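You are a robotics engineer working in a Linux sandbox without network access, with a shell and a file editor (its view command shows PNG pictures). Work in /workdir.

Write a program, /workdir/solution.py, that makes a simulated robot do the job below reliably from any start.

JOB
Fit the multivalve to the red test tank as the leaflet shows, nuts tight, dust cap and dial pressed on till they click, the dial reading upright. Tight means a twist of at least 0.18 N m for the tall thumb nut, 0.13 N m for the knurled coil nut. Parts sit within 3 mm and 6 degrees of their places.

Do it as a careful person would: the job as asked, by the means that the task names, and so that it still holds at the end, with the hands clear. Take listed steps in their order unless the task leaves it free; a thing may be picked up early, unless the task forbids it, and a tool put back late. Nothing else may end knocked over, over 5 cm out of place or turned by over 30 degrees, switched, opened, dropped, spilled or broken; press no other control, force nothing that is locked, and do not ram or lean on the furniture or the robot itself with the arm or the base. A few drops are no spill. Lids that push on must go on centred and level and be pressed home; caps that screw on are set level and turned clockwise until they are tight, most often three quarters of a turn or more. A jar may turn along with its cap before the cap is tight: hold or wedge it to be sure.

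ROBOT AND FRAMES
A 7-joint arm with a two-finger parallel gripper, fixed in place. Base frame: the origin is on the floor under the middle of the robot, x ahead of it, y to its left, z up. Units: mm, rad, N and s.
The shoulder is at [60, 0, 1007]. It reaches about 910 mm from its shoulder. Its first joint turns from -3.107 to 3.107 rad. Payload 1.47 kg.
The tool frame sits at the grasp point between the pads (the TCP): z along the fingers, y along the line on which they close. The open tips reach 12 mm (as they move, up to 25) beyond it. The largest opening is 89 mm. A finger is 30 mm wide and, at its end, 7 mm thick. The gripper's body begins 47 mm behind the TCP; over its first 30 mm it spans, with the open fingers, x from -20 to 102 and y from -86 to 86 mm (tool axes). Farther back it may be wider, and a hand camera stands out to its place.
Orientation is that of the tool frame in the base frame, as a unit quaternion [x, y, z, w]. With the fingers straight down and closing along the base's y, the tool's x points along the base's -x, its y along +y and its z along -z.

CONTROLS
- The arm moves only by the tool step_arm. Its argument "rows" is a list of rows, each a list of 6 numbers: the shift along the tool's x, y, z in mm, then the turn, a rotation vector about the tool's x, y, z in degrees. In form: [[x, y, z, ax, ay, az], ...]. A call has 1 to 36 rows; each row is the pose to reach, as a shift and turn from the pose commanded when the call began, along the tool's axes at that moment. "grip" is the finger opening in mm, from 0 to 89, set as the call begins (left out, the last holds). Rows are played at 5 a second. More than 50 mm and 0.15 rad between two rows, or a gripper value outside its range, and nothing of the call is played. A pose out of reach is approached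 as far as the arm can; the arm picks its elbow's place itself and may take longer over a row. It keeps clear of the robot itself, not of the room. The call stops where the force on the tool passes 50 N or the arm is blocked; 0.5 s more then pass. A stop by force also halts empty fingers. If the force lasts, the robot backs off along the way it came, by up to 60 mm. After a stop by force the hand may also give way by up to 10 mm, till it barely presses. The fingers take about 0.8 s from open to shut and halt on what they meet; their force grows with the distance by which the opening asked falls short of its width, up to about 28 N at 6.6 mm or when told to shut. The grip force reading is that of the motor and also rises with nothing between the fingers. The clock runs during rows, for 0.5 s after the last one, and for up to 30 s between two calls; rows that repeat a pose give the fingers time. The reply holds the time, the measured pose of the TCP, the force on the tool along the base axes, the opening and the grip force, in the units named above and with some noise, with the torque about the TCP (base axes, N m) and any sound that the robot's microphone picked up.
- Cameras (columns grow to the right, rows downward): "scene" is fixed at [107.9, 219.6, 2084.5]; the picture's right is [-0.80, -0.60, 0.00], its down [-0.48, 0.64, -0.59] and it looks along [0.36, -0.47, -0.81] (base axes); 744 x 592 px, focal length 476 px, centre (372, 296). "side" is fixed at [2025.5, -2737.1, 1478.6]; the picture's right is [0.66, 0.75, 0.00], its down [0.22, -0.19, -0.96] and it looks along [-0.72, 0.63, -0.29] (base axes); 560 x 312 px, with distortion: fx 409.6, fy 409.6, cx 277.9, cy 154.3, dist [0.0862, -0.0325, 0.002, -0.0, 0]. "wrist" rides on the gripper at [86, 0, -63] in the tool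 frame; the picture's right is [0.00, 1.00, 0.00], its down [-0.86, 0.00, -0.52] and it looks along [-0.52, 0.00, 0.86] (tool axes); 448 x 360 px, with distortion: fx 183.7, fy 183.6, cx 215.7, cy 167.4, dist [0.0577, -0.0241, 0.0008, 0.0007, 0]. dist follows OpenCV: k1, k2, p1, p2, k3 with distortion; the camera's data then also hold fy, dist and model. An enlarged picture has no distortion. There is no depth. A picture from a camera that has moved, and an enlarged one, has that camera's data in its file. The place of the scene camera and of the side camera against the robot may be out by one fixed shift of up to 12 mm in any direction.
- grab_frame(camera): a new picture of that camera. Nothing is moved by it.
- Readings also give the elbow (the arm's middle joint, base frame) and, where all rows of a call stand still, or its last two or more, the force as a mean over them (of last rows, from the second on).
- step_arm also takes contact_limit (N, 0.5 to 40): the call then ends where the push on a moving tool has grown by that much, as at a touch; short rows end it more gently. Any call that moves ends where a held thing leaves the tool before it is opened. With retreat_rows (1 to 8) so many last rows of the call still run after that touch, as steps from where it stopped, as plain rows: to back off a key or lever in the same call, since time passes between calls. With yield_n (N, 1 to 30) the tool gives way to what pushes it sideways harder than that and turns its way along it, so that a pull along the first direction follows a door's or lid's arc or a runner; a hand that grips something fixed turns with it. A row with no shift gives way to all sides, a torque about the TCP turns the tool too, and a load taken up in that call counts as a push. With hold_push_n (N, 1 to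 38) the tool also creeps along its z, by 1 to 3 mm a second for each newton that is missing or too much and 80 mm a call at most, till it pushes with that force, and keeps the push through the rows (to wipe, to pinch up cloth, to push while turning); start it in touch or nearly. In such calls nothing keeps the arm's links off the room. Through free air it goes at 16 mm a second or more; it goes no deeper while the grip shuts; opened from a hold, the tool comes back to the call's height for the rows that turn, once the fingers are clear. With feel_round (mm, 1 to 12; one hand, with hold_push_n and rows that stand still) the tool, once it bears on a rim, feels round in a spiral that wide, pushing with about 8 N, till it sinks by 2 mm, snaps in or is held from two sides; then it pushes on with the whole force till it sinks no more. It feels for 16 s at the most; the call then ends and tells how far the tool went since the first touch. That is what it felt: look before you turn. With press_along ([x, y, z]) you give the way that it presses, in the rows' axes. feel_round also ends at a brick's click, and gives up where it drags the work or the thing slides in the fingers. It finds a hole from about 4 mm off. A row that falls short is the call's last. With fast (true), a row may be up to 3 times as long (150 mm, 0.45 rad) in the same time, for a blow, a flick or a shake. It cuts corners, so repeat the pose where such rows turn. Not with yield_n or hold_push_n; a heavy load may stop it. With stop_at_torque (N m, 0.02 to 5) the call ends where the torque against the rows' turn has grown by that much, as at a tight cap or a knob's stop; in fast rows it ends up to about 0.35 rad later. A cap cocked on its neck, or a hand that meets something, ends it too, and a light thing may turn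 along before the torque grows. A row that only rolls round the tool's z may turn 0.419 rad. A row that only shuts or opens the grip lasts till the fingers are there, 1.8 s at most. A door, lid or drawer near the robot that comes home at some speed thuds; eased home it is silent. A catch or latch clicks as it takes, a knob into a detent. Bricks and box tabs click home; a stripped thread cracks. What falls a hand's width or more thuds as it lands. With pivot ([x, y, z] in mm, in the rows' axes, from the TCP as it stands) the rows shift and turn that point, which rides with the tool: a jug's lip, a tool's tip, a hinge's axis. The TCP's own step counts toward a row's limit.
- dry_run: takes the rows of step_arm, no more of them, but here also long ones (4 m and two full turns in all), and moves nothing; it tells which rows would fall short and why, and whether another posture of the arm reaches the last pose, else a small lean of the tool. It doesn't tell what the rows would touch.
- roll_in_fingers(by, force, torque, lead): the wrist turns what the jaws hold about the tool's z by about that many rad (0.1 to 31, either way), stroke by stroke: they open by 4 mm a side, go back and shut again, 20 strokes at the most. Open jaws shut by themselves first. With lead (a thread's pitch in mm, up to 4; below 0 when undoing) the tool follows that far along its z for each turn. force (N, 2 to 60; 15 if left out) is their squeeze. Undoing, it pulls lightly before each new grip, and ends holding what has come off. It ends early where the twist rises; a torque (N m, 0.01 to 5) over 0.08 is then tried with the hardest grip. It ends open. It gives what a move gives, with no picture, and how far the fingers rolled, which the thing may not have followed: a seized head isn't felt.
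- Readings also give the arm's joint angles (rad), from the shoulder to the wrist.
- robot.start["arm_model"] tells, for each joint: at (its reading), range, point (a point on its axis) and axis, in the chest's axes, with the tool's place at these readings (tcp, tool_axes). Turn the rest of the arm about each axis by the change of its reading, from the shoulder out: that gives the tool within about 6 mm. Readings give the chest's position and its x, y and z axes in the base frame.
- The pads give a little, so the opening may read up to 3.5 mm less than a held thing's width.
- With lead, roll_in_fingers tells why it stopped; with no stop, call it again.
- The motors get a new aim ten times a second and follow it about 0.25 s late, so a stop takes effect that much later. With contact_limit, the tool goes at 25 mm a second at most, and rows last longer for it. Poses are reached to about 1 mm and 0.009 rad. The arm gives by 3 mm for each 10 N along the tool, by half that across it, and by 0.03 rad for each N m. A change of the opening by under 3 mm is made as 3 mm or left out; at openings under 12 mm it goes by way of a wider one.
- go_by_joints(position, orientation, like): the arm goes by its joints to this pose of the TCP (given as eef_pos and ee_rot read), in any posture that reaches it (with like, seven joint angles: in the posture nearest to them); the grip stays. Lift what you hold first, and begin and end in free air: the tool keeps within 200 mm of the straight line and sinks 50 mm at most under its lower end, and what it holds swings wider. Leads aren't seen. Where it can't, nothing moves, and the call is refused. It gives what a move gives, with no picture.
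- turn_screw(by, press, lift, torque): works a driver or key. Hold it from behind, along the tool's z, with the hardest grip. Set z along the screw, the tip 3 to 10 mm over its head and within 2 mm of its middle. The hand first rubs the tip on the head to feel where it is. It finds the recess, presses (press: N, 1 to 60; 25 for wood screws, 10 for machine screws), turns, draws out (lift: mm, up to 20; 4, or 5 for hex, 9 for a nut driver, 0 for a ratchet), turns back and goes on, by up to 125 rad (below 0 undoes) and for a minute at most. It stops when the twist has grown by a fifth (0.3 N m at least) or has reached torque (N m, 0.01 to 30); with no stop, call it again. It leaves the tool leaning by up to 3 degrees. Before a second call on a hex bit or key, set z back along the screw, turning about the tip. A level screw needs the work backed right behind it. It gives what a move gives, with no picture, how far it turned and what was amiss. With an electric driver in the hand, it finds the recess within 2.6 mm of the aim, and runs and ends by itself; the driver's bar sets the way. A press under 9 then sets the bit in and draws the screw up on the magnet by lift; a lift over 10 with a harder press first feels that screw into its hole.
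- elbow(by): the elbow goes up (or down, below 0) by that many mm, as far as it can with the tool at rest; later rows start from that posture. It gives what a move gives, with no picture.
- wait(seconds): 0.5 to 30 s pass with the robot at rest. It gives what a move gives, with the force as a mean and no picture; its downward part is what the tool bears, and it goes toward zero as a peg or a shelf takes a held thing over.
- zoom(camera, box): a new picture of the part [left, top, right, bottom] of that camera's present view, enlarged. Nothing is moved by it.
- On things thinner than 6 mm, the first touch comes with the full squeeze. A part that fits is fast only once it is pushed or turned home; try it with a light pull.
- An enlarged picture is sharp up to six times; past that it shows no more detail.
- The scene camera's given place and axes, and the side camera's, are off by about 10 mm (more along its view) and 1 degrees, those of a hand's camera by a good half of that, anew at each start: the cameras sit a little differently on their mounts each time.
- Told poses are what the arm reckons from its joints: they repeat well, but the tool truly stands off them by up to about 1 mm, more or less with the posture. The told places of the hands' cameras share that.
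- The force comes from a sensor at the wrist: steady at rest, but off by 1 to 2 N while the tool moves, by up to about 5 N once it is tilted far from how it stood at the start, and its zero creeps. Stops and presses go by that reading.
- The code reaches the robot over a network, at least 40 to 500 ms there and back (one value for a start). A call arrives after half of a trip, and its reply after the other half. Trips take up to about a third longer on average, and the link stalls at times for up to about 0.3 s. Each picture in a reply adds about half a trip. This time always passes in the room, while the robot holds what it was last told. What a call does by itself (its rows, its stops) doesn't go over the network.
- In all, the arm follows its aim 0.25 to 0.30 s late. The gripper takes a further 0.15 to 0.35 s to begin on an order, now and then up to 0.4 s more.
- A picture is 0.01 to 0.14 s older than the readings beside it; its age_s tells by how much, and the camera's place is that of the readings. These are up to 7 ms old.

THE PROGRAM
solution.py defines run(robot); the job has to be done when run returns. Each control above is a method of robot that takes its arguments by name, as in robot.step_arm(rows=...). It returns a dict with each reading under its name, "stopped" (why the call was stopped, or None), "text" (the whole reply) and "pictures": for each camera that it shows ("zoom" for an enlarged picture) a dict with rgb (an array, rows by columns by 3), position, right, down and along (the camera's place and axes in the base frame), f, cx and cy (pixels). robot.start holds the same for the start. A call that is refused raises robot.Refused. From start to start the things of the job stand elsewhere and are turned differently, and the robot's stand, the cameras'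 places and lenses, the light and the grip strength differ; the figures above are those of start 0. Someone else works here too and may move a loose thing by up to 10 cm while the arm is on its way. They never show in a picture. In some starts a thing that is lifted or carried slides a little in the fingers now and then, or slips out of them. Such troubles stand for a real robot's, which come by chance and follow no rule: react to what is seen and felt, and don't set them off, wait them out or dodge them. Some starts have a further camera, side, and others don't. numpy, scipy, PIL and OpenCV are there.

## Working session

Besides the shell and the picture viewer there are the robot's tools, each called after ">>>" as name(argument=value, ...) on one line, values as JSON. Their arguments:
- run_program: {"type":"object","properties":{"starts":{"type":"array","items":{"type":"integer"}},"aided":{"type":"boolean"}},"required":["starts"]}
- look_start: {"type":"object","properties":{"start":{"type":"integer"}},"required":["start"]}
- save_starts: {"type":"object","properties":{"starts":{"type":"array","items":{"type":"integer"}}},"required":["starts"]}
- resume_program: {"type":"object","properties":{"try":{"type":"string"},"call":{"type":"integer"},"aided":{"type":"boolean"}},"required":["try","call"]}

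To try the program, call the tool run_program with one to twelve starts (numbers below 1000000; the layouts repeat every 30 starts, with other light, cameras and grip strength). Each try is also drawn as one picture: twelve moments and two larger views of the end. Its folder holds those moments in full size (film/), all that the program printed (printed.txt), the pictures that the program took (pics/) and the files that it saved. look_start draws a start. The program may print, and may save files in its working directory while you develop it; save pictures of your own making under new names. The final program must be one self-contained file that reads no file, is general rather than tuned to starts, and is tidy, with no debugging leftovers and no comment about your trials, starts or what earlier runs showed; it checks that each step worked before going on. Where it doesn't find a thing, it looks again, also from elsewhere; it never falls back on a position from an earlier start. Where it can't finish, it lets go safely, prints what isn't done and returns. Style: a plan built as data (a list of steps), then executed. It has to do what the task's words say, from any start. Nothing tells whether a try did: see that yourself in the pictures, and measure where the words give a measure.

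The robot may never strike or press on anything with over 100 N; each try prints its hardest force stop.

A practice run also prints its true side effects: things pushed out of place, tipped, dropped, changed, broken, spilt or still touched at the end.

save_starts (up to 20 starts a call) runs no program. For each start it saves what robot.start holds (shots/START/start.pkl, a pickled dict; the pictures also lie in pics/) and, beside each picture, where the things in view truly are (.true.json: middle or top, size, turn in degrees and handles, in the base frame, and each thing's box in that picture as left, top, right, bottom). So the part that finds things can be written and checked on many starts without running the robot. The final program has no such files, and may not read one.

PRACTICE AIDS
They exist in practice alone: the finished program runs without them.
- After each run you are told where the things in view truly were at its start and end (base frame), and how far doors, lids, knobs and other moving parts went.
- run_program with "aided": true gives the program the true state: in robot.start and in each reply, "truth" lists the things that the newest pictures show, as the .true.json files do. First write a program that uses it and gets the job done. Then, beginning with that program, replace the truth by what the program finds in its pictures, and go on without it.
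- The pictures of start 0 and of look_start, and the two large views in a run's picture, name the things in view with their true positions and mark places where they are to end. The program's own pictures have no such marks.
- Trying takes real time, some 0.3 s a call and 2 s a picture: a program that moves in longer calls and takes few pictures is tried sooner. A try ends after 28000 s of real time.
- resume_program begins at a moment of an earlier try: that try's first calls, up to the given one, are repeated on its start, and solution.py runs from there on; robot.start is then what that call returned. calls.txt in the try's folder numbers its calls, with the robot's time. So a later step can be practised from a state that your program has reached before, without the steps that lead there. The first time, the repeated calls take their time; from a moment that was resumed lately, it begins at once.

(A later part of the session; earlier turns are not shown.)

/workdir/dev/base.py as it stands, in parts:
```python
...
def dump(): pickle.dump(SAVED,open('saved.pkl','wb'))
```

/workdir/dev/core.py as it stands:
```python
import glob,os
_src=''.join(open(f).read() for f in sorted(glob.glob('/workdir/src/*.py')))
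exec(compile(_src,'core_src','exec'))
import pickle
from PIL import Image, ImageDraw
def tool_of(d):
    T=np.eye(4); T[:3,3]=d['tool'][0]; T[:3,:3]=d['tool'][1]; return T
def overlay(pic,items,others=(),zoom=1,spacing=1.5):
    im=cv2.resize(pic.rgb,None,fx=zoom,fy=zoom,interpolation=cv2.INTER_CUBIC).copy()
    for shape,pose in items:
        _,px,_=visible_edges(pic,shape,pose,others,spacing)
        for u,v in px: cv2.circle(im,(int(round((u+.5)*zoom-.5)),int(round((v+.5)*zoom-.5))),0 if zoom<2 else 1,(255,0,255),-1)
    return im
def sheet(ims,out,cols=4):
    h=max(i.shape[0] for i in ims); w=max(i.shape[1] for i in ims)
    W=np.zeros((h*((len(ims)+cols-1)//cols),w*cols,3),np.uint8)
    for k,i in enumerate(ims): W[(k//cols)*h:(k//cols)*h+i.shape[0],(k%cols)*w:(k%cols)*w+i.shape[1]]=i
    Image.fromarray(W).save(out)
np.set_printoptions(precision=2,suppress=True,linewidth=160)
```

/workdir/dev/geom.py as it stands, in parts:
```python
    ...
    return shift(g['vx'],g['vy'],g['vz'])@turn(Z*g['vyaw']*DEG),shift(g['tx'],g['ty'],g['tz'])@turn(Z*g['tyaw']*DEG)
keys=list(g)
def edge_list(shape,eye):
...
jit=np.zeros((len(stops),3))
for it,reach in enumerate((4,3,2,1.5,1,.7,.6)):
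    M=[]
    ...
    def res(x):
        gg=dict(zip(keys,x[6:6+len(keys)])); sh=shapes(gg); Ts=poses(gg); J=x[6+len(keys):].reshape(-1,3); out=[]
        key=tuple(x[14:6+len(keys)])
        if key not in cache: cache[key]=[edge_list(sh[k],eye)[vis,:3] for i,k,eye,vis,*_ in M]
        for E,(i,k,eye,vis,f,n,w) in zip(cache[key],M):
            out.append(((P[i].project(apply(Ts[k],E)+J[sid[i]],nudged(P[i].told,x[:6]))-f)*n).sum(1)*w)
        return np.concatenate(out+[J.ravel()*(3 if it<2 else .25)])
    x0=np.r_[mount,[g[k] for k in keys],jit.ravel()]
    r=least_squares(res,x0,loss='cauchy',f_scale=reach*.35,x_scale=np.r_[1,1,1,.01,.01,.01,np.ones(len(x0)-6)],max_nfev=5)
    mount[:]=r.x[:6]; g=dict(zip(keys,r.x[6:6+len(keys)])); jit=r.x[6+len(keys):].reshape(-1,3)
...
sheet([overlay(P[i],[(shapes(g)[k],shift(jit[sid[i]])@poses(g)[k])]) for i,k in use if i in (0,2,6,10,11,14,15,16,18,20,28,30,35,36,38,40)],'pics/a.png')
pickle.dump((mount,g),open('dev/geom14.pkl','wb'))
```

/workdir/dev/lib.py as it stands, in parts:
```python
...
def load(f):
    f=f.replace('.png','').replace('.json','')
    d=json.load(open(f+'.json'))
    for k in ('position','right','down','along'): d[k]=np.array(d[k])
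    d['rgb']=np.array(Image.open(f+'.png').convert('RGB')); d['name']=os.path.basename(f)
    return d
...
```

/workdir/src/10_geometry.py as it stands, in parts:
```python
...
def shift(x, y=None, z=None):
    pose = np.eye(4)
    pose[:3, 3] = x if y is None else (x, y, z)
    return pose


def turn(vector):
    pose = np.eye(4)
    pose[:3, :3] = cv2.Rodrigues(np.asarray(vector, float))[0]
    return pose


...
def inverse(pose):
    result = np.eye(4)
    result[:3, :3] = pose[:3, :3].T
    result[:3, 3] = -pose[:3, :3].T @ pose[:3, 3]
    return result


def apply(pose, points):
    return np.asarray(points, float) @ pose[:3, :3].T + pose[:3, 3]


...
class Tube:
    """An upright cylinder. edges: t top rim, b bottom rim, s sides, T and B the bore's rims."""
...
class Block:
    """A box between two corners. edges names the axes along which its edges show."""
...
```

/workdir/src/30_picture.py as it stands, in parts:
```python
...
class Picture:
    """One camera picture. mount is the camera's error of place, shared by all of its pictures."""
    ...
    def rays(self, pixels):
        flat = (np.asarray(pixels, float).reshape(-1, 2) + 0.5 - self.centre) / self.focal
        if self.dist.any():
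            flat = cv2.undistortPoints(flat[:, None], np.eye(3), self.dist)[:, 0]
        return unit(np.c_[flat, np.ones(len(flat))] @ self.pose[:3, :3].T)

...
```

View /workdir/pics/a.png

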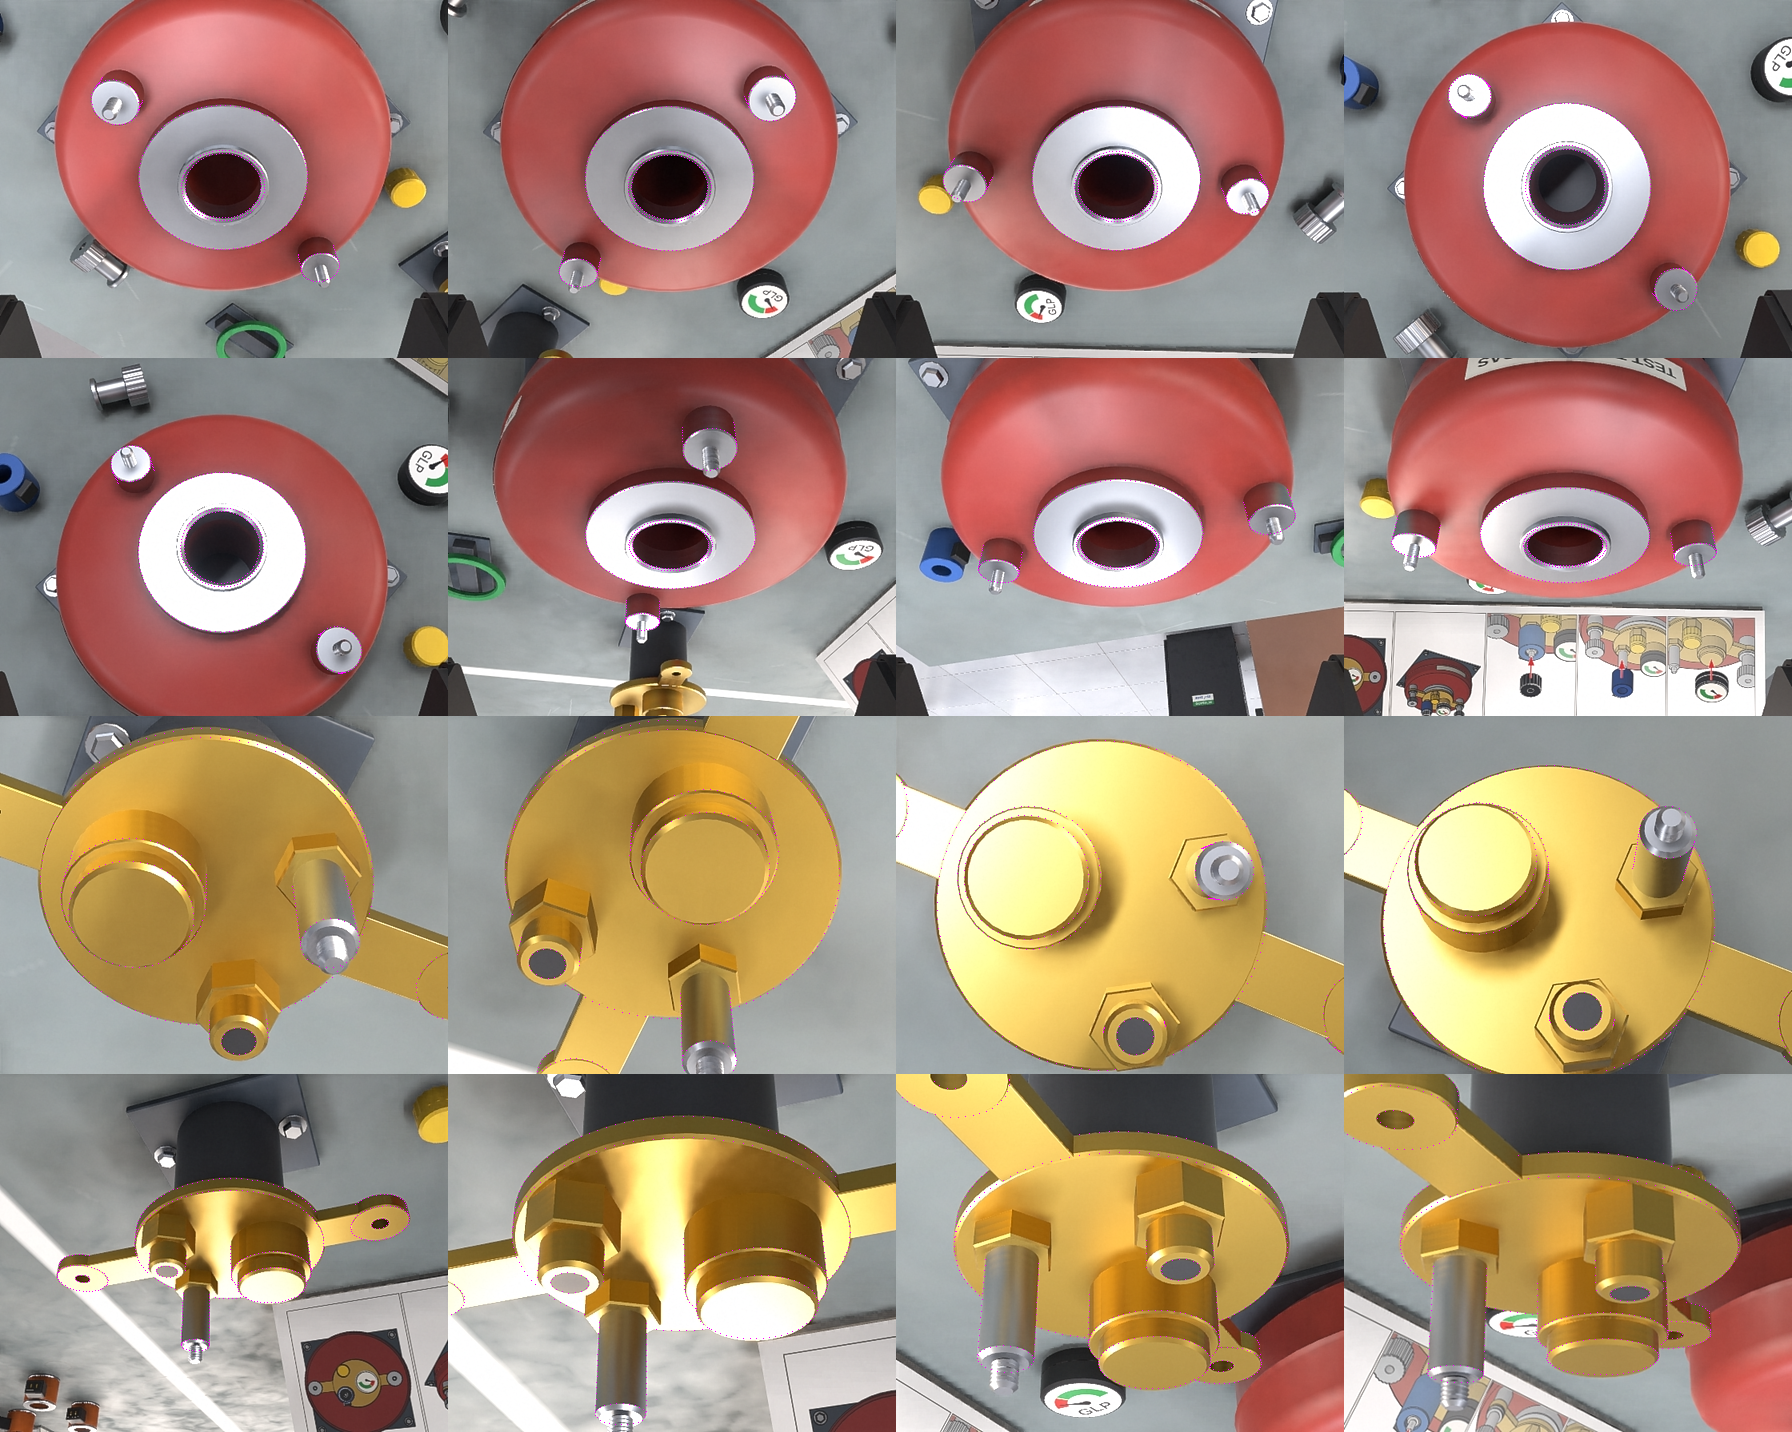

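```bash
cd /workdir; python3 - <<'EOF'
s=open('dev/geom.py').read()
s=s.replace("return np.concatenate(out+[J.ravel()*(3 if it<2 else .25)])","return np.concatenate(out+[J.ravel()*(3 if it<2 else .25),np.full(200,gg['eR']-gg['eL']-133),np.full(200,gg['sR']-gg['sL']-133)])")
s=s.replace("keys=list(g)","mount[:],g=pickle.load(open('dev/geom14.pkl','rb')); keys=list(g)").replace("(4,3,2,1.5,1,.7,.6)","(2,1.5,1,.7,.6,.6)").replace("max_nfev=5","max_nfev=12").replace("pickle.dump((mount,g),open('dev/geom14.pkl','wb'))","pickle.dump((mount,g),open('dev/geom14b.pkl','wb'))")
open('dev/geom2.py','w').write(s)
EOF
python3 dev/geom2.py | head -7
cat > dev/ov.py <<'EOF'
import sys; sys.path.insert(0,'/workdir/dev')
from core import *
S=pickle.load(open('runs/010_start14/saved.pkl','rb'))
mount,g=pickle.load(open('dev/geom14b.pkl','rb'))
P=[Picture(d,mount,tool_of(d),d['opening']) for d in S]
V=shift(g['vx'],g['vy'],g['vz'])@turn(Z*g['vyaw']*DEG); T=shift(g['tx'],g['ty'],g['tz'])@turn(Z*g['tyaw']*DEG)
def tri(obs,F):
    A=np.zeros((3,3)); b=np.zeros(3)
    for i,u,v in obs:
        d=P[i].rays([u,v])[0]; M=np.eye(3)-np.outer(d,d); A+=M; b+=M@P[i].eye
    return apply(inverse(F),np.linalg.solve(A,b))
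tank=(Tube(0,0,85,-55,-18),Tube(0,0,40,-8,0),Block((-75,-75,-70),(75,75,-66)),Tube(-63,0,3,5,18),Tube(70,0,3,5,18),Tube(-63,0,10,-10,5),Tube(70,0,10,-10,5),Tube(0,0,21,0,3))
stand=(Tube(0,0,24,-66,-6),Block((-36,-36,-70),(36,36,-66)),Tube(0,0,40,-6,0,0,''),Tube(21,17,2.5,33,40),Tube(18,-23,10,0,11),Tube(21,17,9,0,6),Block((-63,-9,-6),(70,9,0),'x'))
Rg=shift(370,265,751)@turn(Z*-90*DEG)
ring=(Tube(0,0,28,0,5,22,'tsbTB'),Block((-38,-6,-8),(38,6,0)),Block((-40,-15,-11),(40,15,-8)))
sheet([overlay(P[i],[(tank,T)],zoom=2) for i in (10,16)]+[overlay(P[i],[(stand,V)],zoom=2) for i in (35,38)]+[overlay(P[i],[(ring,Rg)],zoom=2) for i in (41,43)],'pics/a.png',2)
EOF
python3 dev/ov.py
```

```text
2 0.1335368700743555 [ 1.44 -2.26 -1.82] [0.16 0.05 0.4 ] [0.1  0.11 0.17]
1.5 0.11726318693737345 [ 1.47 -2.24 -1.86] [0.16 0.04 0.43] [0.11 0.12 0.18]
1 0.10274757454598543 [ 1.39 -2.39 -1.77] [0.14 0.06 0.41] [0.13 0.17 0.24]
0.7 0.09249290425507659 [ 1.34 -2.4  -1.8 ] [0.13 0.07 0.38] [0.13 0.19 0.25]
0.6 0.08856754996532004 [ 1.32 -2.4  -1.82] [0.13 0.08 0.37] [0.14 0.2  0.25]
0.6 0.08827635699012278 [ 1.31 -2.4  -1.82] [0.13 0.08 0.37] [0.14 0.2  0.25]
{'vx': 530.64, 'vy': 199.94, 'vz': 810.02, 'vyaw': -90.09, 'tx': 490.74, 'ty': 410.17, 'tz': 809.97, 'tyaw': -90.04, 'fr': 39.84, 'ft': 5.79, 'eL': -62.86, 'eR': 70.14, 'er': 11.34, 'eh': 3.26, 'bx': -17.52, 'by': 0.01, 'b1r': 16.18, 'b1h': 14.82, 'b2r': 13.63, 'b2h': 20.33, 'nx': 17.77, 'ny': -23.19, 'nr': 7.02, 'nh': 20.52, 'nd': 4.04, 'px': 20.78, 'py': 17.17, 'pr': 6.03, 'ph': 32.74, 'tfr': 40.1, 'tcr': 19.69, 'tch': 2.51, 'thr': 17.94, 'sL': -62.5, 'sR': 70.5, 'sr': 9.93, 'sh': 4.8}/workdir/dev/geom2.py:29: RuntimeWarning: invalid value encountered in arccos
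  a=heading((eye[0]-s.x,eye[1]-s.y))+side*np.arccos(s.radius/away)
```

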